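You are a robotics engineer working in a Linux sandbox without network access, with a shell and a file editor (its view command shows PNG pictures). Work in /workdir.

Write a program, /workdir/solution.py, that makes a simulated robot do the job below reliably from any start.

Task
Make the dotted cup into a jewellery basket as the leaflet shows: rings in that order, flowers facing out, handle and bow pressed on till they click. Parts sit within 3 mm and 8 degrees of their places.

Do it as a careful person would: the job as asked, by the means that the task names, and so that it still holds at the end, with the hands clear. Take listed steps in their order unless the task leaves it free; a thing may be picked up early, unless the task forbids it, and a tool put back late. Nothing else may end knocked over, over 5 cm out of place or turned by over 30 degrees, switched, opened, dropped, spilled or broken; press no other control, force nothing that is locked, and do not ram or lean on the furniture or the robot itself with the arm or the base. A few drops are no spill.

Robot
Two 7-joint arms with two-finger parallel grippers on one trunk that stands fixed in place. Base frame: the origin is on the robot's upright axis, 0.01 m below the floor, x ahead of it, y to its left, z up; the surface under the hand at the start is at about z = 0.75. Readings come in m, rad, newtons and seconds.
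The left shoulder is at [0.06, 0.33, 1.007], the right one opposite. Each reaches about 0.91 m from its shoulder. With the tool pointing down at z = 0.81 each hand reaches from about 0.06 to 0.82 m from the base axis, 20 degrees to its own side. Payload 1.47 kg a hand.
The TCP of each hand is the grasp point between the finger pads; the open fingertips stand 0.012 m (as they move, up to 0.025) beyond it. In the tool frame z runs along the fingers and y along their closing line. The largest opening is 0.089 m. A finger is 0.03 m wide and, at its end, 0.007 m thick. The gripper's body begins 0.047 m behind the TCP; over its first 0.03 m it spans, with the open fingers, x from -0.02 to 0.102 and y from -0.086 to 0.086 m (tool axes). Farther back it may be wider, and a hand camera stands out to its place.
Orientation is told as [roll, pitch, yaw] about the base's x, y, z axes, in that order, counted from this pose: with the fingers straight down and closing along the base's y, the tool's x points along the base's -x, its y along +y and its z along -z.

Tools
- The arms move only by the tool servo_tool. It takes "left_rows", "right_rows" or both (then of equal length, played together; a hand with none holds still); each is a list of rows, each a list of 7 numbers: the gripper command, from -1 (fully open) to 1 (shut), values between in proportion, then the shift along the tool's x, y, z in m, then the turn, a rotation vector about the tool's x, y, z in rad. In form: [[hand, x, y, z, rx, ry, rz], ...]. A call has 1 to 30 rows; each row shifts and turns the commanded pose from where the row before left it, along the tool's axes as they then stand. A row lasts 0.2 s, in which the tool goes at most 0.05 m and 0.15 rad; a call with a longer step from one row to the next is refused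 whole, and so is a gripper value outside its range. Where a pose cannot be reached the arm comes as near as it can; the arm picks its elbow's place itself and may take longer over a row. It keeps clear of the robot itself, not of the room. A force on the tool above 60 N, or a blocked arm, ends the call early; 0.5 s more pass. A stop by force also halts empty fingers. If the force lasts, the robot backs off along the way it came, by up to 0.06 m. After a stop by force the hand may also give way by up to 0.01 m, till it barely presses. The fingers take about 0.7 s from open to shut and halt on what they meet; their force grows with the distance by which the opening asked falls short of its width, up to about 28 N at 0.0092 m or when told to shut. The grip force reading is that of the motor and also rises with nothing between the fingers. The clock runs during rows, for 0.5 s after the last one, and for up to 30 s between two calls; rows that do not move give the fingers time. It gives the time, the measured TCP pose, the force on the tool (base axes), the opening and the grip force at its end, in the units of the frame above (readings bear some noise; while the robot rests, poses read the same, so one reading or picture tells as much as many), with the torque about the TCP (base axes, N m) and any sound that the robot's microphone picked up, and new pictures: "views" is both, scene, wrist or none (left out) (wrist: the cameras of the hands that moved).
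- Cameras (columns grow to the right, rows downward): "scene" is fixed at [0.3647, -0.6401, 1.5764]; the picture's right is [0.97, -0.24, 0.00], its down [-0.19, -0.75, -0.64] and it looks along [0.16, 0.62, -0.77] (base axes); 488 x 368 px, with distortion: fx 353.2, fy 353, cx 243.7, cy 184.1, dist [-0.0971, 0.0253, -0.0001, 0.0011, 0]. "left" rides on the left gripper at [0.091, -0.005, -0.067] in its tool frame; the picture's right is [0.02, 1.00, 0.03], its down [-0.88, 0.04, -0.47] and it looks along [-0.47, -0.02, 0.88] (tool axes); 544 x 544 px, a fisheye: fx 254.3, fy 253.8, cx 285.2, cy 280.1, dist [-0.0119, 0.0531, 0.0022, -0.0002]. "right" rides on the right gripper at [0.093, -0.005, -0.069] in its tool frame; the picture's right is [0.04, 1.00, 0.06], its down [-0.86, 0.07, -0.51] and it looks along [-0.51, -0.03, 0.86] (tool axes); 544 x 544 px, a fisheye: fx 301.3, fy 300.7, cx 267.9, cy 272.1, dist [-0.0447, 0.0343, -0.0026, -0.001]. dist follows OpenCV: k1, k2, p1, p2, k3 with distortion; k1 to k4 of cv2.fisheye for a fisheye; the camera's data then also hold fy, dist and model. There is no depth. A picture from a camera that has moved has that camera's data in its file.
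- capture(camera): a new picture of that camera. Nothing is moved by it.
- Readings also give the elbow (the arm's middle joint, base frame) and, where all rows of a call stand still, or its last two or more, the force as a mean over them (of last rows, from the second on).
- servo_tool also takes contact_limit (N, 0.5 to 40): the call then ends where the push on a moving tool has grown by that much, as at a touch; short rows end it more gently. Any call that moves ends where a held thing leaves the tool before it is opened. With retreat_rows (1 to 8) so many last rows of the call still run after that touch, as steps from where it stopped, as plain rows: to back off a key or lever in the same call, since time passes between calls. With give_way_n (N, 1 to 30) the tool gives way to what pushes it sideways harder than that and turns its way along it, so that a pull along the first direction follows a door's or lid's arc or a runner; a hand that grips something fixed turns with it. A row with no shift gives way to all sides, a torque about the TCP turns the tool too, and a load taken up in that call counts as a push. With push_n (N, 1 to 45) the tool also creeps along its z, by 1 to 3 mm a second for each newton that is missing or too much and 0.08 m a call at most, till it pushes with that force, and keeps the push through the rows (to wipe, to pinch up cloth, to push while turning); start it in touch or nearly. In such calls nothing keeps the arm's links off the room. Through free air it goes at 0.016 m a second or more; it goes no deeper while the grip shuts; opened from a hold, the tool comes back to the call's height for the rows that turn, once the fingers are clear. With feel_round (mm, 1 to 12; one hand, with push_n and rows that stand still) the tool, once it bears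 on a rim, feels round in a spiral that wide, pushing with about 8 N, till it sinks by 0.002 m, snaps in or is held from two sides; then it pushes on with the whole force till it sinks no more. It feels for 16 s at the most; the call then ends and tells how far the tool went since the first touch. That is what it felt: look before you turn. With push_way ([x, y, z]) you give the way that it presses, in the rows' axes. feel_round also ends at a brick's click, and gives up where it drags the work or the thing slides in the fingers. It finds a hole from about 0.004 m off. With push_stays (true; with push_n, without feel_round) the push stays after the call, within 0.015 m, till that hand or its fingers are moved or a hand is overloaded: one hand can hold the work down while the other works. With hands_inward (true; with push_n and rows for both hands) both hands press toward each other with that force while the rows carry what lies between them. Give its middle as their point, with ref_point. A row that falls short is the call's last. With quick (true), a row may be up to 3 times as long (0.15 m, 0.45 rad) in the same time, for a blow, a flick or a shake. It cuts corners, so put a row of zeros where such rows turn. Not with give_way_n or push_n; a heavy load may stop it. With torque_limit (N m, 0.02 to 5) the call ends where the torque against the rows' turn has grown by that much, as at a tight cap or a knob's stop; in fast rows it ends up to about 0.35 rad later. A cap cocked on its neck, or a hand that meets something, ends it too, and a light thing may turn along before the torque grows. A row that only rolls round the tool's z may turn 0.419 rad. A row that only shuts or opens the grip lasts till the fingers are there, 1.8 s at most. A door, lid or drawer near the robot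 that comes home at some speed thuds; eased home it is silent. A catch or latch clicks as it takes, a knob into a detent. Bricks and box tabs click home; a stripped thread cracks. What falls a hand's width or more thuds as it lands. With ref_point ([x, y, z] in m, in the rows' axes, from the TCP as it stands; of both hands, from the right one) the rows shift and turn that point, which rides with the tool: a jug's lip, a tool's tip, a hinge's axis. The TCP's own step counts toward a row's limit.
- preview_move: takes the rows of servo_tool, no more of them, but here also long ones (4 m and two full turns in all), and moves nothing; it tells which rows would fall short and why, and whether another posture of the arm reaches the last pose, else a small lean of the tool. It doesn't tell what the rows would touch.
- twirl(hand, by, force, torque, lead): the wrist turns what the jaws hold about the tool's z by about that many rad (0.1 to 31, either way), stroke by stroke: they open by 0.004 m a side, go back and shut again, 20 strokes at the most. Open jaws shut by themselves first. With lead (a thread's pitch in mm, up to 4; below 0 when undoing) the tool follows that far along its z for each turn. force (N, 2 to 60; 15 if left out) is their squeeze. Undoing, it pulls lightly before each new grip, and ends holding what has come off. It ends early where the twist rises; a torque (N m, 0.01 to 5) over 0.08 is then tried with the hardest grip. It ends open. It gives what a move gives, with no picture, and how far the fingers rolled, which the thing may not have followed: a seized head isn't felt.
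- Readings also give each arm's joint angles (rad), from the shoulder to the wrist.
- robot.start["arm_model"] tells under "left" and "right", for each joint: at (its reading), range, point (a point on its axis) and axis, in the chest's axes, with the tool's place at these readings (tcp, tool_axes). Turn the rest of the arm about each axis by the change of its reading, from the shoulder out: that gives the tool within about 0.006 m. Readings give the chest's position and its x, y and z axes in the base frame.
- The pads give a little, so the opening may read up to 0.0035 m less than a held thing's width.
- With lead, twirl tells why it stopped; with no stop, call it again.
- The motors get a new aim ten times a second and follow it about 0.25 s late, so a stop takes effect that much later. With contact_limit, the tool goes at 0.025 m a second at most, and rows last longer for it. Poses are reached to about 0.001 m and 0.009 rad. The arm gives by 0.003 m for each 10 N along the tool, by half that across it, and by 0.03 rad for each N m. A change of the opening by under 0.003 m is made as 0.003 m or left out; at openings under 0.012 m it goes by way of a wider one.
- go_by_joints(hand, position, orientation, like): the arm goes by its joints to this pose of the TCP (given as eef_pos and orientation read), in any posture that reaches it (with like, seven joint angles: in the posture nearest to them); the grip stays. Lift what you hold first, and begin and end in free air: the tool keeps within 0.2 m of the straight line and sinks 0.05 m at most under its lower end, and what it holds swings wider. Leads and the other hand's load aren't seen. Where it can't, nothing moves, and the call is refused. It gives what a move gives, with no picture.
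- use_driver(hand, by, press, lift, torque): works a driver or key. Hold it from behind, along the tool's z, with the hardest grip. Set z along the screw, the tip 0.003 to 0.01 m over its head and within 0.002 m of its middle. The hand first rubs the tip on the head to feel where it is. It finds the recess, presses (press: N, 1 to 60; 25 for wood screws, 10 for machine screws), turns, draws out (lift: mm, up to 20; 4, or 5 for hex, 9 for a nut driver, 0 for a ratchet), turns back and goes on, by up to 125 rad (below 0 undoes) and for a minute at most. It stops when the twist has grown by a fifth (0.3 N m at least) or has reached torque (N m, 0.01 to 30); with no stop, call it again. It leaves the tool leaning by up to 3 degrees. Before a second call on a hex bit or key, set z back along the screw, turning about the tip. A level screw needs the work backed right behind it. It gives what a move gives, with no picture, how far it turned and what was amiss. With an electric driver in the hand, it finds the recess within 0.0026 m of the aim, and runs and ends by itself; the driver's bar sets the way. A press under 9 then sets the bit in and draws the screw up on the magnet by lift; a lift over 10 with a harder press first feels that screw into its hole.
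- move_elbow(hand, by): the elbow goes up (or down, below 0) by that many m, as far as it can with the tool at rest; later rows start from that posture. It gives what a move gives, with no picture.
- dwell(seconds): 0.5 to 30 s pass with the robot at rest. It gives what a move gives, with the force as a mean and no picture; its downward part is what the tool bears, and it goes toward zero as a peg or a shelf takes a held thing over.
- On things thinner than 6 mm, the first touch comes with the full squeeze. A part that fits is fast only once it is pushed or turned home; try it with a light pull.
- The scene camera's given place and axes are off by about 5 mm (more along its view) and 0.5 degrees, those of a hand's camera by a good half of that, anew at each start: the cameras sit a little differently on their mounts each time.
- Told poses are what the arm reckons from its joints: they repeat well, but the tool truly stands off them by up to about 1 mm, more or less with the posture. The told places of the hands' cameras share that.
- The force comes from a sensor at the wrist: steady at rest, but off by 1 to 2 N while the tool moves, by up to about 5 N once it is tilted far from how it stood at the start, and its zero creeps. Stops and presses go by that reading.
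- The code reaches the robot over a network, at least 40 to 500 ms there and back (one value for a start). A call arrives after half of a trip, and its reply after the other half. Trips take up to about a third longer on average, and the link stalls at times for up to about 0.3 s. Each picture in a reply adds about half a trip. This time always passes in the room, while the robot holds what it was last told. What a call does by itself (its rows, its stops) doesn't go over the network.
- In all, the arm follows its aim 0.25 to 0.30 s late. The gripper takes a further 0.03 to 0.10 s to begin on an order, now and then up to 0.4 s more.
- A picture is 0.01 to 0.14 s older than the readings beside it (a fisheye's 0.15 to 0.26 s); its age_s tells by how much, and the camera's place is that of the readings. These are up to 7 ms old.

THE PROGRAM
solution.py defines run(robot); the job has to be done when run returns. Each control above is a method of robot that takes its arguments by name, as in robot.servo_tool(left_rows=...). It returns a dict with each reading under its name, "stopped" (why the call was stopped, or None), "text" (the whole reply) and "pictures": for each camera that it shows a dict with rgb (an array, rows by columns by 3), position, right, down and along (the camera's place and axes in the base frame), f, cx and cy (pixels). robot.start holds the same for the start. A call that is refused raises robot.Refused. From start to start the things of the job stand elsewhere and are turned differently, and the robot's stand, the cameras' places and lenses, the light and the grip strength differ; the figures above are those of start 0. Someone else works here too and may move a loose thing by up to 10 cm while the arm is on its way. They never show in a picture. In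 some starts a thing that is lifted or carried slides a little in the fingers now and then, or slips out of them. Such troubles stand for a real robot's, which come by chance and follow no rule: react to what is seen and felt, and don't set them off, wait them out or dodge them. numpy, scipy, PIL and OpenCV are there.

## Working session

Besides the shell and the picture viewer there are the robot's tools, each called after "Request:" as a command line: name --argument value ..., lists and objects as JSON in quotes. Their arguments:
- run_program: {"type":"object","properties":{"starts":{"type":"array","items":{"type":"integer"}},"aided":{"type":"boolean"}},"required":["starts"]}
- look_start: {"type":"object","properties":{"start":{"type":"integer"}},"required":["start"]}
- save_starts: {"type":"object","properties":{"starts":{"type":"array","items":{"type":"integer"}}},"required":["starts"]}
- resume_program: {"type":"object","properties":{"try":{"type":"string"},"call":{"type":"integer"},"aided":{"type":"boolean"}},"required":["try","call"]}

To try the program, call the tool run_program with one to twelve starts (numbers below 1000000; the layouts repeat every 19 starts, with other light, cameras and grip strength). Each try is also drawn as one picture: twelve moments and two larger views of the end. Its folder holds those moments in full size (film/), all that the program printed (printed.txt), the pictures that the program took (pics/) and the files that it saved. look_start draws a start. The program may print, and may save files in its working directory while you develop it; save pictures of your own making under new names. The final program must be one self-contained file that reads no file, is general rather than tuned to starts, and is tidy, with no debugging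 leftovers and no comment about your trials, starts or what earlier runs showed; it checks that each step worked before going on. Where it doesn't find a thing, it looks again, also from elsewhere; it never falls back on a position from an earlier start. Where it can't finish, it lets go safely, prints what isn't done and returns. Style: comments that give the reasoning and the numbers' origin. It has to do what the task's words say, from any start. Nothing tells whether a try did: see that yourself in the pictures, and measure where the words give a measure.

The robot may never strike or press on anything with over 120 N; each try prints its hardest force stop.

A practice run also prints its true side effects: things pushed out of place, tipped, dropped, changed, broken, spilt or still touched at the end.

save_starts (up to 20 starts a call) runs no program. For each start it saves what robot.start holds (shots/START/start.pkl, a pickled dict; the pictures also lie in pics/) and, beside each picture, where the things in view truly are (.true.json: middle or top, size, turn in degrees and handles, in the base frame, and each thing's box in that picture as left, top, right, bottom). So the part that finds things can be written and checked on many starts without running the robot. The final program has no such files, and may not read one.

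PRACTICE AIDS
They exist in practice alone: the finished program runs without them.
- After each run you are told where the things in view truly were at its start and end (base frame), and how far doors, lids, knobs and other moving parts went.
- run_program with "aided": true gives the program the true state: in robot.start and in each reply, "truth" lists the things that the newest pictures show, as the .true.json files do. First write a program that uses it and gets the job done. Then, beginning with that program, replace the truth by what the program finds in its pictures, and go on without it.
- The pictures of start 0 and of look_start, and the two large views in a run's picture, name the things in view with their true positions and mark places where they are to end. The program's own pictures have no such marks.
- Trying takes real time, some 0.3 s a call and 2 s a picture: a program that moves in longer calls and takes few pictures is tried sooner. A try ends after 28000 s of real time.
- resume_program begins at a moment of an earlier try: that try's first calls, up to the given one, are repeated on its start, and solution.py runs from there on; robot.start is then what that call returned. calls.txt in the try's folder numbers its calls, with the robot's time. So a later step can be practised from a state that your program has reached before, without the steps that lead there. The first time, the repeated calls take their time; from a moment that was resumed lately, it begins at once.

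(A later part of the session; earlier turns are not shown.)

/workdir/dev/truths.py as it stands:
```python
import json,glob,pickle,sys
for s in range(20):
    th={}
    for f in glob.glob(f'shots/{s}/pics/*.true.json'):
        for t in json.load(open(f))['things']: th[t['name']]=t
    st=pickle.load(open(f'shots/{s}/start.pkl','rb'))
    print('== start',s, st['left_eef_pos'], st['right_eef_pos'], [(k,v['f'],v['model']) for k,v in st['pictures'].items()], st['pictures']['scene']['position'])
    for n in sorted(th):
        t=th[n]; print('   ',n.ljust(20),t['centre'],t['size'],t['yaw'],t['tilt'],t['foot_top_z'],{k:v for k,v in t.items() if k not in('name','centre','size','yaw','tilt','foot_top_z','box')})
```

View /workdir/tmp/scene0.png

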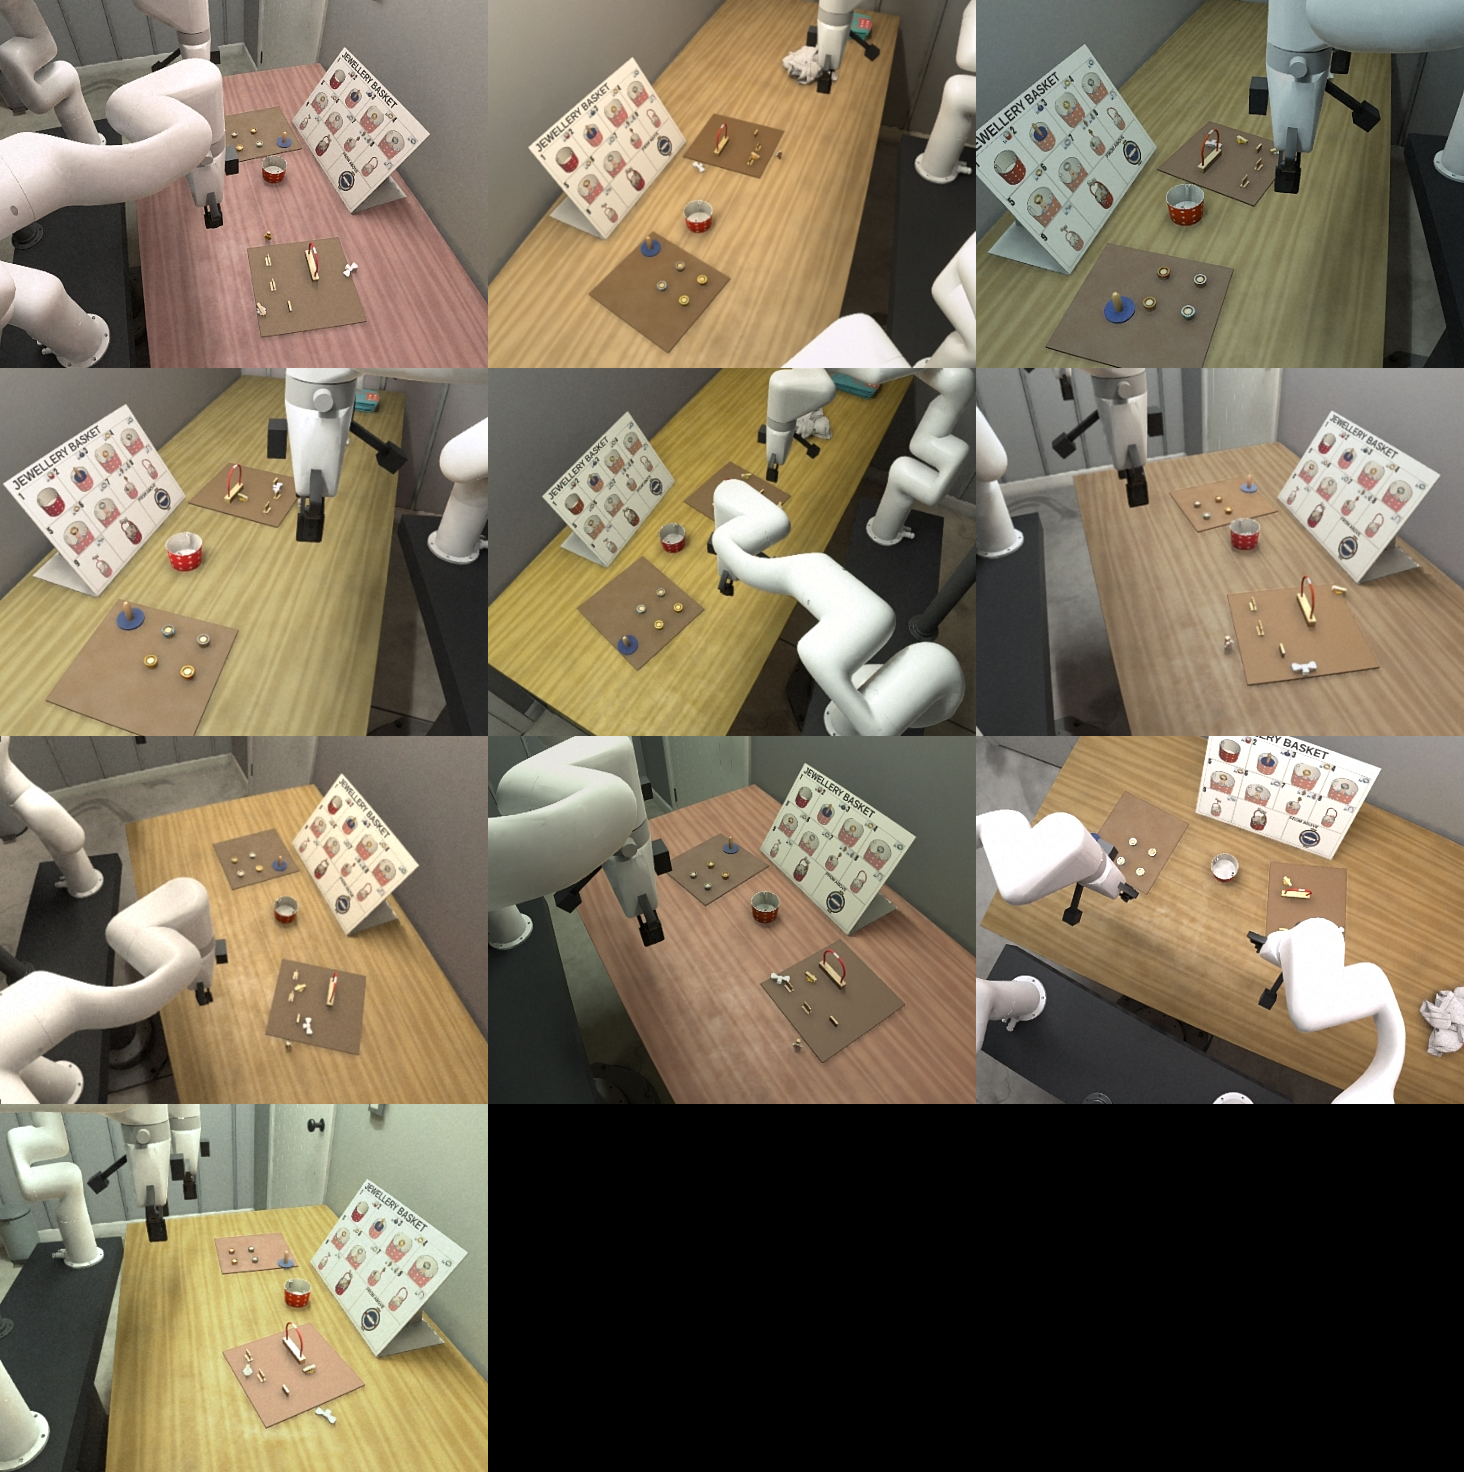

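View /workdir/tmp/scene1.png

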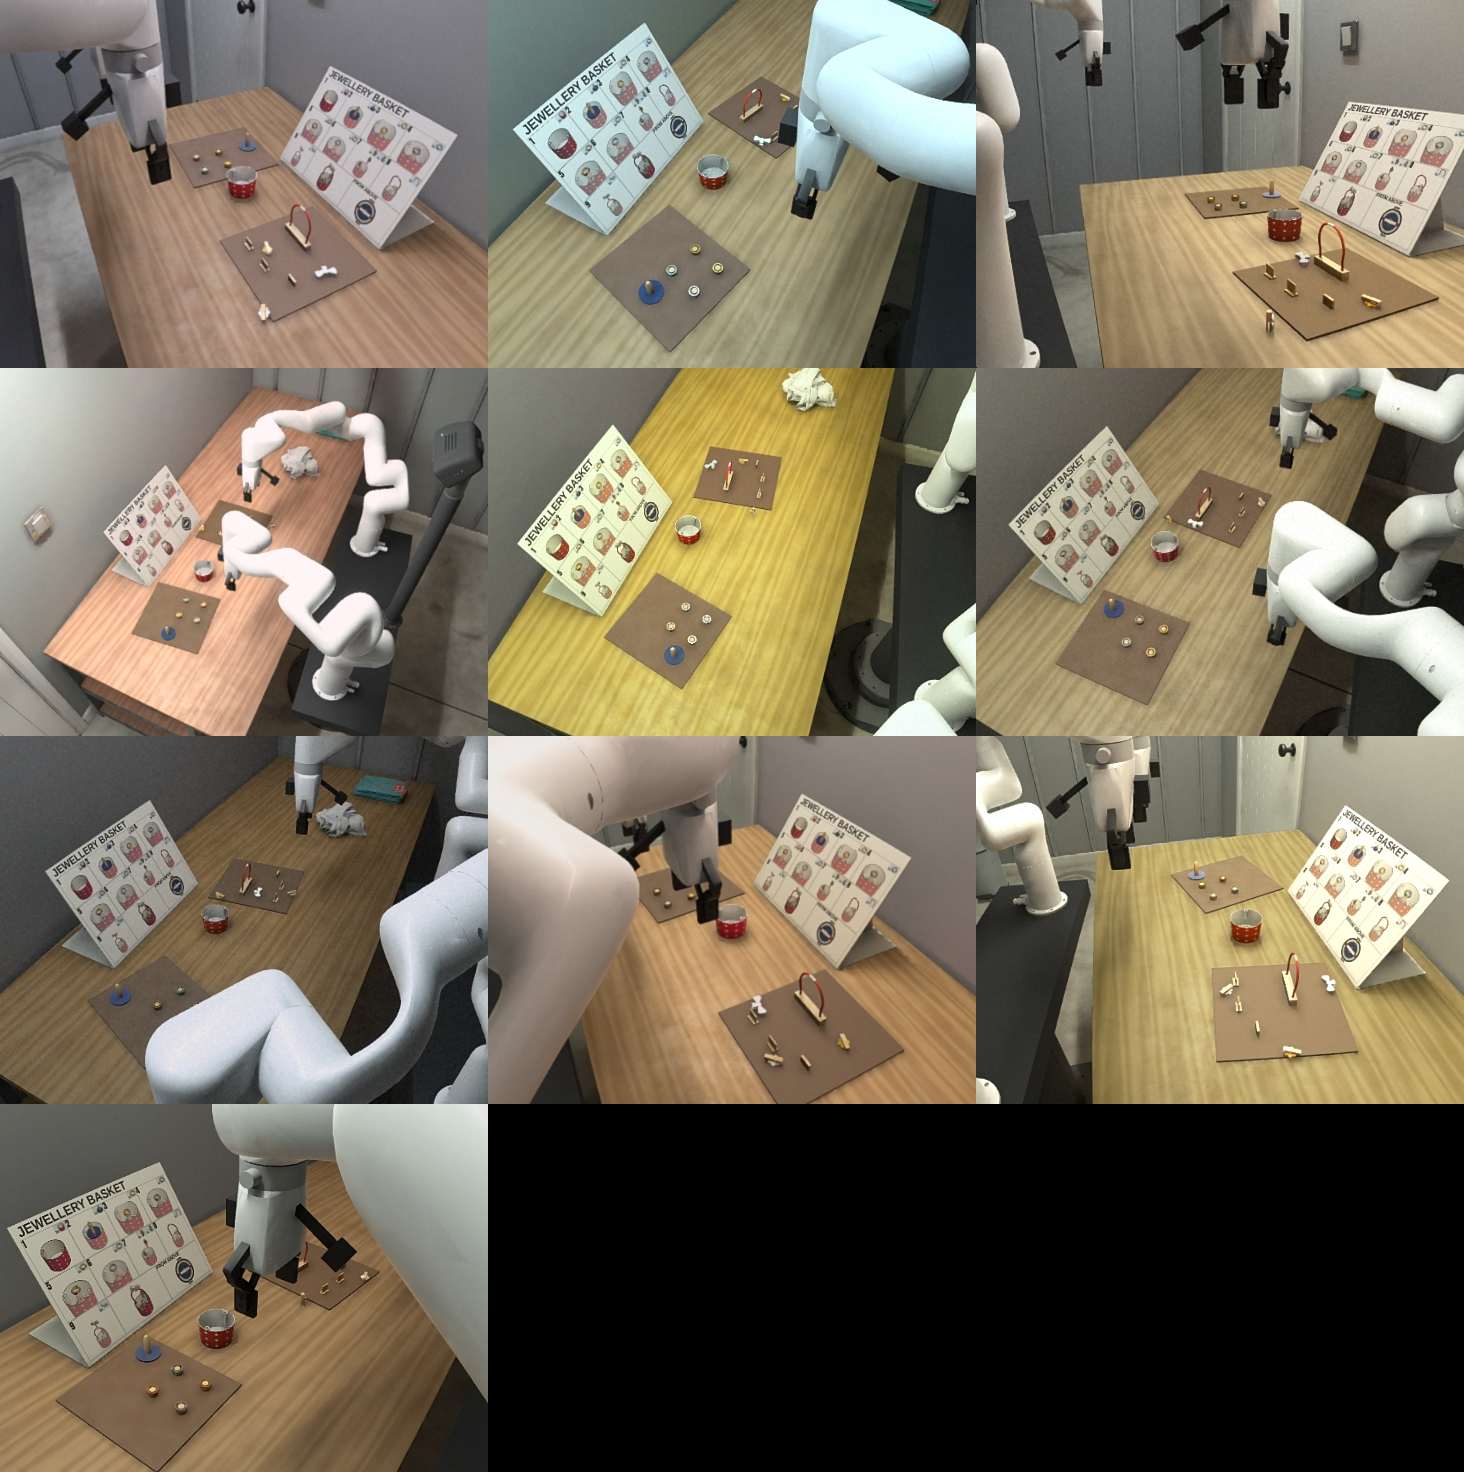

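```bash
cd /workdir && sed -i "s/t\['size'\],t\['yaw'\],t\['tilt'\],t\['foot_top_z'\]/t.get('size'),t.get('yaw'),t.get('tilt'),t.get('foot_top_z')/; s/t\['centre'\]/t.get('centre')/; s/range(20)/range(14,20)/" dev/truths.py && python3 dev/truths.py
```

```text
== start 14 [0.3424, 0.6143, 1.0189] [0.4513, -0.6668, 1.0078] [('scene', 446.6, 'radial'), ('right', 273.4, 'fisheye'), ('left', 288.0, 'fisheye')] [0.5032 0.6871 1.8112]
    arched handle        [0.709, -0.238, 0.786] [0.073, 0.005, 0.086] -89.0 3 [0.743, 0.829] {}
    basket body          [0.779, -0.019, 0.76] [0.074, 0.074, 0.049] -108.0 0 [0.735, 0.784] {}
    blue stone ring      [0.659, 0.237, 0.751] [0.022, 0.022, 0.006] -103.0 0 [0.748, 0.754] {}
    red stone ring       [0.744, 0.278, 0.751] [0.022, 0.022, 0.006] 109.0 0 [0.748, 0.754] {}
    ring post            [0.715, 0.346, 0.763] [0.051, 0.051, 0.046] -124.0 0 [0.74, 0.786] {}
    white bow            [0.782, -0.299, 0.745] [0.044, 0.01, 0.022] 51.0 90 [0.74, 0.751] {}
    white flower peg     [0.61, -0.136, 0.751] [0.021, 0.011, 0.03] 155.0 0 [0.735, 0.766] {}
    white t-shirt        [0.523, -0.753, 0.763] None None None None {'corners': [[0.412, -0.692, 0.743], [0.507, -0.851, 0.773], [0.604, -0.841, 0.748], [0.551, -0.644, 0.747]], 'top_z': 0.809, 'own_corners': [[0.583, -0.778, 0.737], [0.565, -0.688, 0.737], [0.538, -0.658, 0.737], [0.557, -0.839, 0.737]], 'lies_open': 0.2, 'neck': [0.426, -0.72, 0.737]}
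    wide gold ring       [0.681, 0.3, 0.751] [0.022, 0.022, 0.006] -104.0 0 [0.748, 0.754] {}
    wide silver ring     [0.722, 0.215, 0.751] [0.022, 0.022, 0.006] 138.0 0 [0.748, 0.754] {}
    yellow flower peg    [0.683, -0.34, 0.746] [0.021, 0.011, 0.03] -83.0 90 [0.74, 0.751] {}
== start 15 [0.3897, 0.0411, 1.0909] [0.4432, -0.4558, 1.0622] [('scene', 474.1, 'radial'), ('right', 254.3, 'fisheye'), ('left', 255.5, 'fisheye')] [0.4041 0.4858 1.8512]
    arched handle        [0.678, -0.48, 0.794] [0.078, 0.005, 0.093] -103.0 3 [0.748, 0.84] {}
    basket body          [0.748, -0.297, 0.766] [0.08, 0.08, 0.052] -130.0 0 [0.74, 0.792] {}
    blue stone ring      [0.756, 0.016, 0.756] [0.023, 0.023, 0.006] 88.0 0 [0.753, 0.759] {}
    red stone ring       [0.685, 0.027, 0.756] [0.023, 0.023, 0.006] 113.0 0 [0.753, 0.759] {}
    ring post            [0.827, -0.074, 0.769] [0.055, 0.055, 0.049] 46.0 0 [0.745, 0.794] {}
    trim board           [0.641, -0.513, 0.753] [0.245, 0.266, 0.028] -103.0 0 [0.74, 0.767] {}
    white bow            [0.692, -0.417, 0.75] [0.047, 0.011, 0.024] -3.0 90 [0.745, 0.756] {}
    white flower peg     [0.51, -0.554, 0.751] [0.023, 0.012, 0.033] 33.0 90 [0.745, 0.757] {}
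    wide gold ring       [0.674, -0.044, 0.756] [0.023, 0.023, 0.006] -82.0 0 [0.753, 0.759] {}
    wide silver ring     [0.745, -0.055, 0.756] [0.023, 0.023, 0.006] -40.0 0 [0.753, 0.759] {}
    yellow flower peg    [0.773, -0.408, 0.756] [0.023, 0.012, 0.033] -61.0 0 [0.74, 0.772] {}
== start 16 [0.4718, 0.6413, 1.0229] [0.4996, -0.3069, 0.994] [('scene', 451.1, 'radial'), ('right', 279.7, 'fisheye'), ('left', 276.1, 'fisheye')] [0.3853 0.8173 1.5949]
    arched handle        [0.664, -0.298, 0.787] [0.074, 0.005, 0.088] -95.0 3 [0.743, 0.831] {}
    basket body          [0.708, -0.108, 0.76] [0.076, 0.076, 0.05] -126.0 0 [0.735, 0.785] {}
    blue stone ring      [0.718, 0.156, 0.751] [0.022, 0.022, 0.006] 72.0 0 [0.748, 0.754] {}
    red stone ring       [0.756, 0.213, 0.751] [0.022, 0.022, 0.006] 95.0 0 [0.748, 0.754] {}
    ring post            [0.857, 0.207, 0.764] [0.052, 0.052, 0.047] 33.0 0 [0.74, 0.787] {}
    trim board           [0.634, -0.335, 0.749] [0.233, 0.253, 0.026] -95.0 0 [0.735, 0.762] {}
    white bow            [0.623, -0.279, 0.746] [0.045, 0.011, 0.023] -88.0 90 [0.74, 0.751] {}
    white flower peg     [0.519, -0.303, 0.746] [0.021, 0.011, 0.031] 129.0 90 [0.74, 0.752] {}
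    wide gold ring       [0.662, 0.193, 0.751] [0.022, 0.022, 0.006] 52.0 0 [0.748, 0.754] {}
    wide silver ring     [0.699, 0.25, 0.751] [0.022, 0.022, 0.006] -41.0 0 [0.748, 0.754] {}
    yellow flower peg    [0.733, -0.237, 0.746] [0.021, 0.011, 0.031] -115.0 90 [0.74, 0.752] {}
== start 17 [0.428, 0.1772, 1.0137] [0.4186, -0.1979, 1.0785] [('scene', 411.6, 'radial'), ('right', 275.5, 'fisheye'), ('left', 279.6, 'fisheye')] [ 0.2377 -0.6853  1.4251]
    arched handle        [0.637, -0.243, 0.803] [0.082, 0.005, 0.097] -90.0 3 [0.755, 0.852] {}
    basket body          [0.62, 0.084, 0.774] [0.084, 0.084, 0.055] -62.0 0 [0.746, 0.801] {}
    blue stone ring      [0.576, 0.336, 0.763] [0.024, 0.024, 0.006] 114.0 0 [0.76, 0.767] {}
    red stone ring       [0.582, 0.261, 0.763] [0.024, 0.024, 0.006] -44.0 0 [0.76, 0.767] {}
    ring board           [0.587, 0.337, 0.756] [0.258, 0.279, 0.019] -85.0 0 [0.746, 0.766] {}
    ring post            [0.652, 0.408, 0.777] [0.058, 0.058, 0.052] -33.0 0 [0.752, 0.803] {}
    trim board           [0.608, -0.286, 0.761] [0.258, 0.279, 0.029] -90.0 0 [0.746, 0.775] {}
    white bow            [0.547, -0.186, 0.758] [0.049, 0.012, 0.025] 76.0 90 [0.752, 0.763] {}
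    white flower peg     [0.507, -0.314, 0.758] [0.024, 0.012, 0.034] -136.0 90 [0.752, 0.764] {}
    wide gold ring       [0.501, 0.33, 0.763] [0.024, 0.024, 0.006] -74.0 0 [0.76, 0.767] {}
    wide silver ring     [0.507, 0.255, 0.763] [0.024, 0.024, 0.006] -24.0 0 [0.76, 0.767] {}
    yellow flower peg    [0.649, -0.347, 0.758] [0.024, 0.012, 0.034] -18.0 90 [0.752, 0.764] {}
== start 18 [0.3917, 0.2466, 1.0452] [0.3842, -0.0725, 1.0941] [('scene', 381.7, 'radial'), ('right', 284.6, 'fisheye'), ('left', 269.3, 'fisheye')] [ 0.4802 -0.6728  1.3808]
    arched handle        [0.696, -0.118, 0.804] [0.08, 0.005, 0.095] -94.0 3 [0.757, 0.852] {}
    basket body          [0.634, 0.096, 0.775] [0.082, 0.082, 0.053] -98.0 0 [0.749, 0.802] {}
    blue stone ring      [0.635, 0.295, 0.765] [0.024, 0.024, 0.006] 143.0 0 [0.762, 0.768] {}
    red stone ring       [0.607, 0.363, 0.765] [0.024, 0.024, 0.006] 167.0 0 [0.762, 0.768] {}
    ring board           [0.617, 0.367, 0.758] [0.251, 0.272, 0.019] -68.0 0 [0.749, 0.767] {}
    ring post            [0.527, 0.409, 0.779] [0.056, 0.056, 0.05] -140.0 0 [0.754, 0.804] {}
    trim board           [0.659, -0.157, 0.763] [0.251, 0.272, 0.028] -94.0 0 [0.749, 0.777] {}
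    white bow            [0.787, -0.117, 0.76] [0.048, 0.012, 0.024] -91.0 90 [0.754, 0.765] {}
    white flower peg     [0.557, -0.104, 0.76] [0.023, 0.012, 0.033] -52.0 90 [0.754, 0.766] {}
    wide gold ring       [0.539, 0.336, 0.765] [0.024, 0.024, 0.006] -52.0 0 [0.762, 0.768] {}
    wide silver ring     [0.567, 0.268, 0.765] [0.024, 0.024, 0.006] -173.0 0 [0.762, 0.768] {}
    yellow flower peg    [0.658, -0.276, 0.76] [0.023, 0.012, 0.033] 67.0 90 [0.754, 0.766] {}
== start 19 [0.4266, 0.18, 1.0333] [0.4523, -0.2586, 1.0666] [('scene', 460.1, 'radial'), ('right', 273.9, 'fisheye'), ('left', 275.4, 'fisheye')] [0.1612 0.6085 1.3671]
    arched handle        [0.627, -0.286, 0.801] [0.074, 0.005, 0.087] -97.0 3 [0.757, 0.844] {}
    basket body          [0.631, 0.037, 0.774] [0.075, 0.075, 0.049] -88.0 0 [0.749, 0.798] {}
    blue stone ring      [0.624, 0.166, 0.765] [0.022, 0.022, 0.006] 124.0 0 [0.762, 0.768] {}
    red stone ring       [0.622, 0.233, 0.765] [0.022, 0.022, 0.006] 159.0 0 [0.762, 0.768] {}
    ring board           [0.632, 0.233, 0.758] [0.23, 0.25, 0.017] -89.0 0 [0.749, 0.767] {}
    ring post            [0.707, 0.161, 0.777] [0.051, 0.051, 0.046] -99.0 0 [0.754, 0.8] {}
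    trim board           [0.596, -0.321, 0.762] [0.23, 0.25, 0.026] -97.0 0 [0.749, 0.775] {}
    white bow            [0.72, -0.32, 0.76] [0.044, 0.011, 0.022] 27.0 90 [0.754, 0.765] {}
    white flower peg     [0.475, -0.36, 0.76] [0.021, 0.011, 0.031] -165.0 90 [0.754, 0.765] {}
    wide gold ring       [0.557, 0.164, 0.765] [0.022, 0.022, 0.006] -87.0 0 [0.762, 0.768] {}
    wide silver ring     [0.555, 0.231, 0.765] [0.022, 0.022, 0.006] 175.0 0 [0.762, 0.768] {}
    yellow flower peg    [0.549, -0.177, 0.765] [0.021, 0.011, 0.031] -41.0 0 [0.749, 0.78] {}
```

```bash
cd /workdir && cat > dev/base.py <<'E'
import numpy as np, cv2, time, pickle
from scipy.spatial.transform import Rotation as Rot

R0 = np.diag([-1.0, 1.0, -1.0])
def unit(v):
    v = np.asarray(v, float); return v / np.linalg.norm(v)
def rz(a): return Rot.from_rotvec([0, 0, a]).as_matrix()
def ry(a): return Rot.from_rotvec([0, a, 0]).as_matrix()
def rx(a): return Rot.from_rotvec([a, 0, 0]).as_matrix()

class Bot:
    def __init__(s, robot):
        s.r = robot; s.last = robot.start
        s.grip = {h: 1 - 2 * robot.start[h + '_gripper_width'] / 0.0888 for h in ('left', 'right')}
        s.grip = {h: float(np.clip(g, -1, 1)) for h, g in s.grip.items()}
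        s.truth = {}
        s.note(robot.start)
        s.mount = {}
        for h in ('left', 'right'):
            pic = robot.start.get('pictures', {}).get(h)
            if pic is None: pic = s.cap(h)
            p, R = s.pose(h)
            s.mount[h] = (R.T @ (pic['position'] - p), R.T @ np.array([pic['right'], pic['down'], pic['along']]).T)
    def note(s, rep):
        for t in rep.get('truth', []) or []:
            if isinstance(t, dict): s.truth[t['name']] = t
    def pose(s, h):
        return np.array(s.last[h + '_eef_pos']), Rot.from_euler('xyz', s.last[h + '_orientation']).as_matrix() @ R0
    def cap(s, cam):
        rep = s.r.capture(camera=cam); s.note(rep); return rep['pictures'][cam]
    def rows(s, h, p1, R1, step=0.04, turn=0.14, frm=None):
        p, R = frm or s.pose(h)
        rv = Rot.from_matrix(R.T @ R1).as_rotvec()
        n = max(1, int(np.ceil(max(np.linalg.norm(p1 - p) / step, np.linalg.norm(rv) / turn))))
        out = []
        for i in range(n):
            Ri = R @ Rot.from_rotvec(rv * i / n).as_matrix()
            out.append([s.grip[h]] + list(map(float, Ri.T @ (p1 - p) / n)) + list(map(float, rv / n)))
        return out
    def servo(s, h, rows, **kw):
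        s.last = s.r.servo_tool(**{h + '_rows': rows}, **kw); s.note(s.last); return s.last
    def move(s, h, p1, R1=None, step=0.04, turn=0.14, **kw):
        p1 = np.asarray(p1, float)
        if R1 is None: R1 = s.pose(h)[1]
        rows = s.rows(h, p1, R1, step, turn)
        for i in range(0, len(rows), 30):
            s.servo(h, rows[i:i + 30], **kw)
            if s.last['stopped']: print('stopped', s.last['stopped']); break
        p, R = s.pose(h)
        e = np.linalg.norm(p - p1), np.linalg.norm(Rot.from_matrix(R.T @ R1).as_rotvec())
        if e[0] > 0.002 or e[1] > 0.02: print('short', h, np.round(p1, 3), np.round(e, 4))
        return s.last
    def jaws(s, h, w):
        s.grip[h] = float(np.clip(1 - 2 * w / 0.0888, -1, 1))
        return s.servo(h, [[s.grip[h], 0, 0, 0, 0, 0, 0]])
    def cam_pose(s, h, eye, target, down_hint):
        a = unit(np.asarray(target) - eye); r = unit(np.cross(down_hint, a)); d = np.cross(a, r)
        Rc = np.array([r, d, a]).T
        t, M = s.mount[h]; R = Rc @ M.T
        U, _, Vt = np.linalg.svd(R); R = U @ Vt
        return np.asarray(eye) - R @ t, R
E
cat > dev/e1.py <<'E'
def run(robot):
    b = Bot(robot)
    print([k for k in robot.start]); print(type(robot.start.get('truth')), robot.start.get('truth'))
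    print([a for a in dir(robot) if not a.startswith('_')])
    c = np.array([0.911, -0.043, 0.868]); yaw = np.radians(-97 + 90)
    h = 'right'
    fw = rz(yaw) @ np.array([1, 0, 0]); lf = rz(yaw) @ np.array([0, 1, 0])
    n = unit(-fw * 0.265 + np.array([0, 0, 0.16])); up = np.cross(n, -lf)
    print(n, up)
    b.move('left', [0.35, 0.45, 1.05])
    print(b.last['text'])
    for d, u, v in [(0.25, 0, 0), (0.17, -0.1, 0.06), (0.17, 0.1, 0.06), (0.17, 0.1, -0.04), (0.17, -0.1, -0.04)]:
        t = c + lf * u + up * v
        p, R = b.cam_pose(h, t + n * d, t, up)
        print(p, Rot.from_matrix(R @ R0.T).as_euler('xyz'))
        b.move(h, p, R, contact_limit=None) if False else b.move(h, p, R)
        print(b.last['text'])
        b.cap(h); b.cap('scene')
E
cat dev/base.py dev/e1.py > solution.py
```

```text
(no output)
```

Request:
run_program --starts '[13]' --aided true

```text
start 13: the program ran to its end; ended at 12 s after 16 calls; force stops 0; side effects: none; picture: runs/002_start13/film.png
truly, at the start (base frame, m): basket body middle [0.656, 0.042, 0.762], turned -94.0 degrees; ring post middle [0.676, 0.342, 0.766], turned -81.0 degrees; wide gold ring middle [0.669, 0.259, 0.752], turned -77.0 degrees; blue stone ring middle [0.671, 0.187, 0.752], turned 97.0 degrees; red stone ring middle [0.598, 0.184, 0.752], turned 154.0 degrees; wide silver ring middle [0.596, 0.257, 0.752], turned 176.0 degrees; white flower peg middle [0.47, -0.299, 0.752], turned -139.0 degrees; yellow flower peg middle [0.763, -0.182, 0.747], turned 172.0 degrees; arched handle middle [0.661, -0.211, 0.791], turned -93.0 degrees; white bow middle [0.633, -0.25, 0.747], turned -102.0 degrees; trim board middle [0.63, -0.251, 0.75], turned -93.0 degrees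; ring board middle [0.679, 0.26, 0.745], turned -88.0 degrees; jewellery basket leaflet middle [0.911, -0.043, 0.868], turned -97.0 degrees
truly, at the end (base frame, m): basket body middle [0.656, 0.042, 0.762], turned -94.0 degrees; ring post middle [0.676, 0.342, 0.766], turned -81.0 degrees; wide gold ring middle [0.669, 0.259, 0.752], turned -77.0 degrees; blue stone ring middle [0.671, 0.187, 0.752], turned 97.0 degrees; red stone ring middle [0.598, 0.184, 0.752], turned 154.0 degrees; wide silver ring middle [0.596, 0.257, 0.752], turned 176.0 degrees; white flower peg middle [0.47, -0.299, 0.752], turned -139.0 degrees; yellow flower peg middle [0.763, -0.182, 0.747], turned 172.0 degrees; arched handle middle [0.661, -0.211, 0.791], turned -93.0 degrees; white bow middle [0.633, -0.25, 0.747], turned -102.0 degrees; jewellery basket leaflet middle [0.911, -0.043, 0.868], turned -97.0 degrees; trim board middle [0.63, -0.251, 0.75], turned -93.0 degrees; ring board middle [0.679, 0.26, 0.745], turned -88.0 degrees
 -1.611, 1.595, -2.231]
right_elbow: [0.3399, -0.2989, 1.1021]
right hand out of reach, approached as far as the arm can: row 1 (row 1: joint 1 at its end (1 is at the shoulder); short by 0.033 m and 0.017 rad)
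right joints allow a turn about the tool's z of: [5.236, -0.698]
chest position: [-0.0, -0.0, 1.0068]
chest axes: [[1.0, 0.0, 0.0], [0.0, 1.0, 0.0], [0.0, 0.0, 1.0]]
[0.86149664 0.05659782 0.89598013] [-0.02453173 -0.42078937 -0.16710017]
short right [0.861 0.057 0.896] [0.1846 0.0756]
time: 9.7
left_eef_pos: [0.3499, 0.4497, 1.0501]
left_orientation: [0.0, 0.0, -0.002]
left_force: [0.0, 0.0, 0.0]
left_moment: [0.01, 0.01, -0.01]
left_gripper_width: 0.0888
left_finger_force: 0.0
left_joint angles: [0.846, -0.967, -0.775, 2.267, -0.618, 1.658, -2.866]
left_elbow: [-0.0581, 0.5191, 1.204]
right_eef_pos: [0.7578, -0.0743, 0.9746]
right_orientation: [-0.019, -0.353, -0.136]
right_force: [0.1, 0.1, -0.2]
right_moment: [-0.04, -0.02, -0.01]
right_gripper_width: 0.0888
right_finger_force: 0.1
right_joint angles: [3.054, -1.244, -1.569, 0.874, -1.614, 1.585, -2.22]
right_elbow: [0.3412, -0.302, 1.1011]
right hand out of reach, approached as far as the arm can: row 1 (row 1: joint 1 at its end (1 is at the shoulder); short by 0.036 m and 0.017 rad)
right joints allow a turn about the tool's z of: [5.236, -0.698]
chest position: [-0.0, -0.0, 1.0068]
chest axes: [[1.0, 0.0, 0.0], [0.0, 1.0, 0.0], [0.0, 0.0, 1.0]]
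[ 0.83712278 -0.14191141  0.89598013] [-0.02453173 -0.42078937 -0.16710017]
short right [ 0.837 -0.142  0.896] [0.0479 0.028 ]
time: 11.4
left_eef_pos: [0.3499, 0.4497, 1.0501]
left_orientation: [0.0, 0.0, -0.002]
left_force: [0.0, 0.0, -0.1]
left_moment: [0.01, 0.01, 0.0]
left_gripper_width: 0.0888
left_finger_force: 0.1
left_joint angles: [0.846, -0.969, -0.775, 2.267, -0.618, 1.658, -2.866]
left_elbow: [-0.0581, 0.5191, 1.204]
right_eef_pos: [0.807, -0.1174, 0.9241]
right_orientation: [-0.025, -0.396, -0.154]
right_force: [-0.2, 0.8, 0.3]
right_moment: [-0.11, -0.04, -0.05]
right_gripper_width: 0.0888
right_finger_force: 0.1
right_joint angles: [3.061, -1.372, -1.531, 0.759, -1.772, 1.494, -2.306]
right_elbow: [0.3501, -0.3009, 1.067]
right hand out of reach, approached as far as the arm can: row 3 (row 3: joint 1 at its end (1 is at the shoulder); short by 0.015 m and 0.0 rad)
right joints allow a turn about the tool's z of: [5.236, -0.698]
chest position: [-0.0, -0.0, 1.0068]
chest axes: [[1.0, 0.0, 0.0], [0.0, 1.0, -0.0001], [0.0, 0.0001, 1.0]]
```

```bash
cd /workdir && ls -R runs | head -60; cat runs/002_start13/calls.txt; grep -v "^left\|^chest" runs/002_start13/printed.txt | cut -c1-1500
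```

```text
runs:
002_start13

runs/002_start13:
calls.txt
film
film.png
pics
printed.txt
solution.py

runs/002_start13/film:
00_0s.png
01_6s.png
02_6s.png
03_6s.png
04_7s.png
05_7s.png
06_9s.png
07_9s.png
08_10s.png
09_12s.png
10_12s.png
11_12s.png

runs/002_start13/pics:
000_left.json
000_left.png
000_right.json
000_right.png
000_scene.json
000_scene.png
004_right.json
004_right.png
005_scene.json
005_scene.png
007_right.json
007_right.png
008_scene.json
008_scene.png
010_right.json
010_right.png
011_scene.json
011_scene.png
013_right.json
013_right.png
014_scene.json
014_scene.png
016_right.json
016_right.png
017_scene.json
017_scene.png
1 3.1 s servo_tool
2 5.7 s servo_tool
3 5.9 s capture
4 6.1 s capture
5 7.1 s servo_tool
6 7.2 s capture
7 7.4 s capture
8 8.4 s servo_tool
9 8.6 s capture
10 8.8 s capture
11 9.7 s servo_tool
12 9.9 s capture
13 10.1 s capture
14 11.4 s servo_tool
15 11.6 s capture
16 11.9 s capture
['stopped', 'text', 'time', 'left_eef_pos', 'left_orientation', 'left_force', 'left_moment', 'left_gripper_width', 'left_finger_force', 'left_joint angles', 'left_elbow', 'right_eef_pos', 'right_orientation', 'right_force', 'right_moment', 'right_gripper_width', 'right_finger_force', 'right_joint angles', 'right_elbow', 'chest position', 'chest axes', 'truth', 'pictures', 'arm_model']
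<class 'list'> [{'name': 'basket body', 'centre': [0.656, 0.042, 0.762], 'size': [0.081, 0.081, 0.053], 'yaw': -94.0, 'tilt': 0, 'foot_top_z': [0.736, 0.789]}, {'name': 'ring post', 'centre': [0.676, 0.342, 0.766], 'size': [0.056, 0.056, 0.05], 'yaw': -81.0, 'tilt': 0, 'foot_top_z': [0.741, 0.791]}, {'name': 'wide gold ring', 'centre': [0.669, 0.259, 0.752], 'size': [0.023, 0.023, 0.006], 'yaw': -77.0, 'tilt': 0, 'foot_top_z': [0.749, 0.756]}, {'name': 'blue stone ring', 'centre': [0.671, 0.187, 0.752], 'size': [0.023, 0.023, 0.006], 'yaw': 97.0, 'tilt': 0, 'foot_top_z': [0.749, 0.756]}, {'name': 'red stone ring', 'centre': [0.598, 0.184, 0.752], 'size': [0.023, 0.023, 0.006], 'yaw': 154.0, 'tilt': 0, 'foot_top_z': [0.749, 0.756]}, {'name': 'wide silver ring', 'centre': [0.596, 0.257, 0.752], 'size': [0.023, 0.023, 0.006], 'yaw': 176.0, 'tilt': 0, 'foot_top_z': [0.749, 0.756]}, {'name': 'white flower peg', 'centre': [0.47, -0.299, 0.752], 'size': [0.023, 0.012, 0.033], 'yaw': -139.0, 'tilt': 0, 'foot_top_z': [0.736, 0.769]}, {'name': 'yellow flower peg', 'centre': [0.763, -0.182, 0.747], 'size': [0.023, 0.012, 0.033], 'yaw': 172.0, 'tilt': 90, 'foot_top_z': [0.741, 0.753]}, {'name': 'arched handle', 'centre': [0.661, -0.211, 0.791], 'size': [0.08, 0.005, 0.094], 'yaw': -93.0, 'tilt': 3, 'foot_top_z': [0.744, 0.838]}, {'name': 'white bow', 'centre': [0.633, -0.25, 0.747], 'size': [0.048, 0.011, 0.024], 'yaw': -102.0, 'tilt': 90, 'foot_top_z': [0.741, 0.752]}, {'name': 'trim bo
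['Refused', 'start']
[-0.84968347  0.10432801  0.5168691 ] [ 0.51301644 -0.0629905   0.85606445]
time: 3.1
right_eef_pos: [0.5476, -0.2341, 0.9948]
right_orientation: [0.0, 0.0, -0.002]
right_force: [0.1, 0.2, -0.2]
right_moment: [-0.04, 0.03, 0.02]
right_gripper_width: 0.0888
right_finger_force: 0.1
right_joint angles: [2.066, -0.771, -1.461, 1.819, -0.771, 1.47, -2.393]
right_elbow: [0.201, -0.4811, 1.2211]
[ 0.80185569 -0.03683017  0.97157224] [-0.02453173 -0.42078937 -0.16710017]
short right [ 0.802 -0.037  0.972] [0.0599 0.082 ]
time: 5.7
right_eef_pos: [0.7545, -0.0733, 0.9756]
right_orientation: [-0.023, -0.346, -0.134]
right_force: [0.1, 0.6, 0.3]
right_moment: [-0.1, 0.02, -0.05]
right_gripper_width: 0.0888
right_finger_force: 0.2
right_joint angles: [3.056, -1.241, -1.566, 0.876, -1.609, 1.595, -2.218]
right_elbow: [0.3409, -0.3009, 1.102]
right hand out of reach, approached as far as the arm can: row 8 (row 8: joint 1 at its end (1 is at the shoulder); short by 0.024 m and 0.035 rad)
right joints allow a turn about the tool's z of: [5.236, -0.698]
[ 0.88842442 -0.14821046  0.98158658] [-0.02453173 -0.42078937 -0.16710017]
short right [ 0.888 -0.148  0.982] [0.1501 0.082 ]
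time: 7.1
right_eef_pos: [0.7572, -0.0755, 0.9759]
right_orientation: [-0.023, -0.346, -0.134]
right_force: [-0.3, 0.2, 0.2]
right_moment: [-0.05, -0.03, -0.01]
right_gripper_width: 0.0888
right_finger_force: 0.1
right_joint angles: [3.065, -1.243, -1.569, 0.857, -1.611, 1.595, -2.231]
right_elbow: [0.341, -0.299, 1.1021]
right hand out of reach, approached as far as the arm can: row 1 (row 1: joint 1 at its end (1 is at the shoulder); short by 0.035 m and 0.017 rad)
right joints allow a turn about the tool's z of: [5.236, -0.698]
[0.91279829 0.05029877 0.98158658] [-0.02453173 -0.42078937 -0.16710017]
short right [0.913 0.05  0.982] [0.2002 0.082 ]
time: 8.4
right_eef_pos: [0.7572, -0.0755, 0.976]
right_orientation: [-0.023, -0.346, -0.134]
right_force: [-0.2, 0.4, 0.3]
right_moment: [-0.07, -0.02, -0.02]
right_gripper_width: 0.0888
right_finger_force: 0.2
right_joint angles: [3.063, -1.243, -1.569, 0.859, -1.611, 1.595, -2.231]
right_elbow: [0.3399, -0.2989, 1.1021]
right hand out of reach, approached as far as the arm can: row 1 (row 1: joint 1 at its end (1 is at the shoulder); short by 0.033 m and 0.017 rad)
right joints allow a turn about the tool's z of: [5.236, -0.698]
[0.86149664 0.05659782 0.89598013] [-0.02453173 -0.42078937 -0.16710017]
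short right [0.861 0.057 0.896] [0.1846 0.0756]
time: 9.7
right_eef_pos: [0.7578, -0.0743, 0.9746]
right_orientation: [-0.019, -0.353, -0.136]
right_force: [0.1, 0.1, -0.2]
right_moment: [-0.04, -0.02, -0.01]
right_gripper_width: 0.0888
right_finger_force: 0.1
right_joint angles: [3.054, -1.244, -1.569, 0.874, -1.614, 1.585, -2.22]
right_elbow: [0.3412, -0.302, 1.1011]
right hand out of reach, approached as far as the arm can: row 1 (row 1: joint 1 at its end (1 is at the shoulder); short by 0.036 m and 0.017 rad)
right joints allow a turn about the tool's z of: [5.236, -0.698]
[ 0.83712278 -0.14191141  0.89598013] [-0.02453173 -0.42078937 -0.16710017]
short right [ 0.837 -0.142  0.896] [0.0479 0.028 ]
time: 11.4
right_eef_pos: [0.807, -0.1174, 0.9241]
right_orientation: [-0.025, -0.396, -0.154]
right_force: [-0.2, 0.8, 0.3]
right_moment: [-0.11, -0.04, -0.05]
right_gripper_width: 0.0888
right_finger_force: 0.1
right_joint angles: [3.061, -1.372, -1.531, 0.759, -1.772, 1.494, -2.306]
right_elbow: [0.3501, -0.3009, 1.067]
right hand out of reach, approached as far as the arm can: row 3 (row 3: joint 1 at its end (1 is at the shoulder); short by 0.015 m and 0.0 rad)
right joints allow a turn about the tool's z of: [5.236, -0.698]
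```

View /workdir/runs/002_start13/film.png

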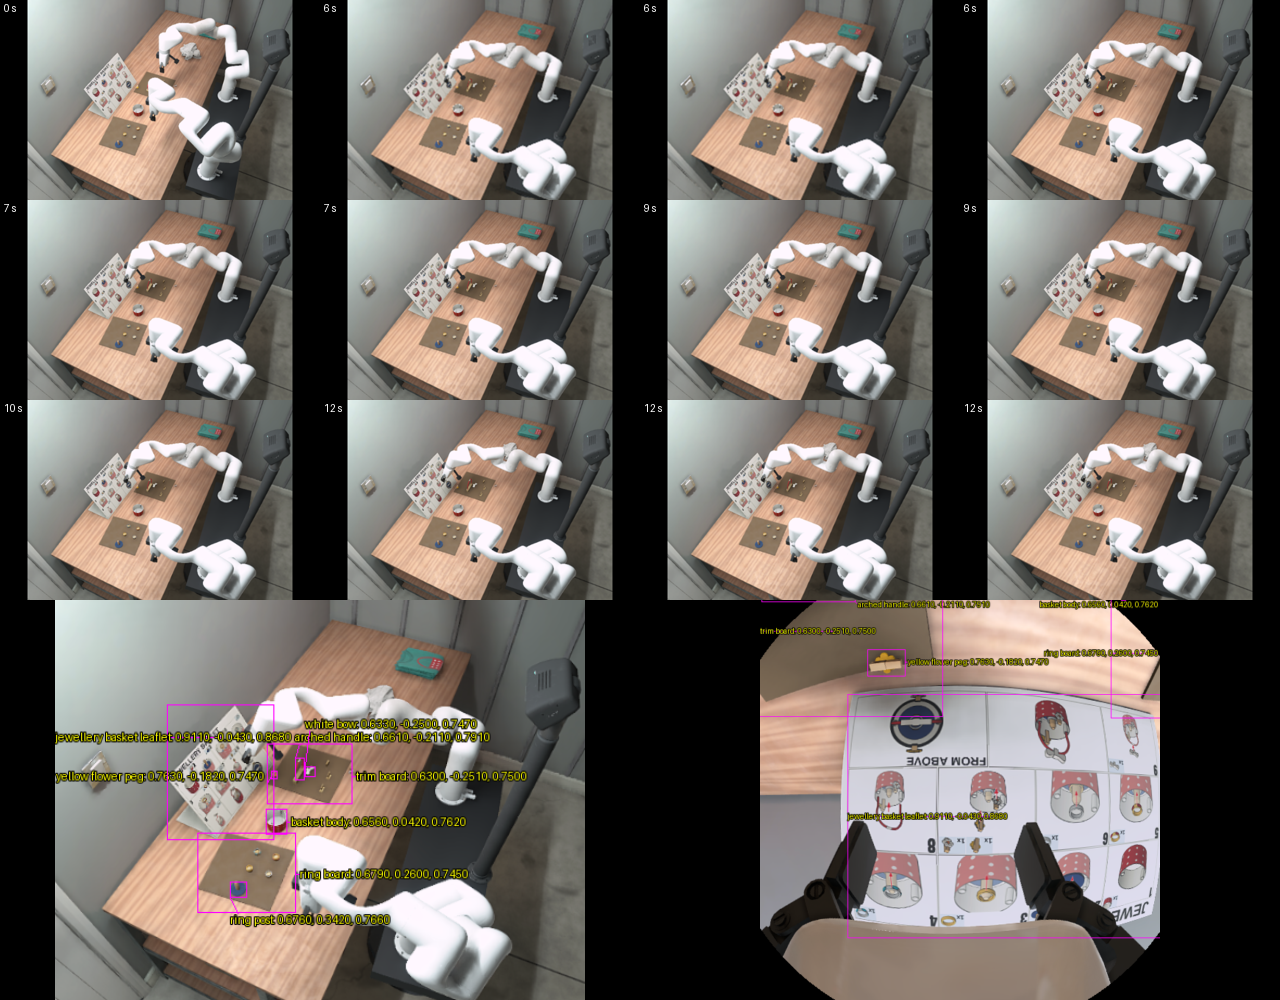

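```bash
cd /workdir && python3 -c "
from PIL import Image
for n in ['004','016']:
    im=Image.open(f'runs/002_start13/pics/{n}_right.png').rotate(180)
    im.crop((0,80,544,480)).resize((544*3,400*3),Image.LANCZOS).save(f'tmp/l{n}.png')
"
```

```text
(no output)
```

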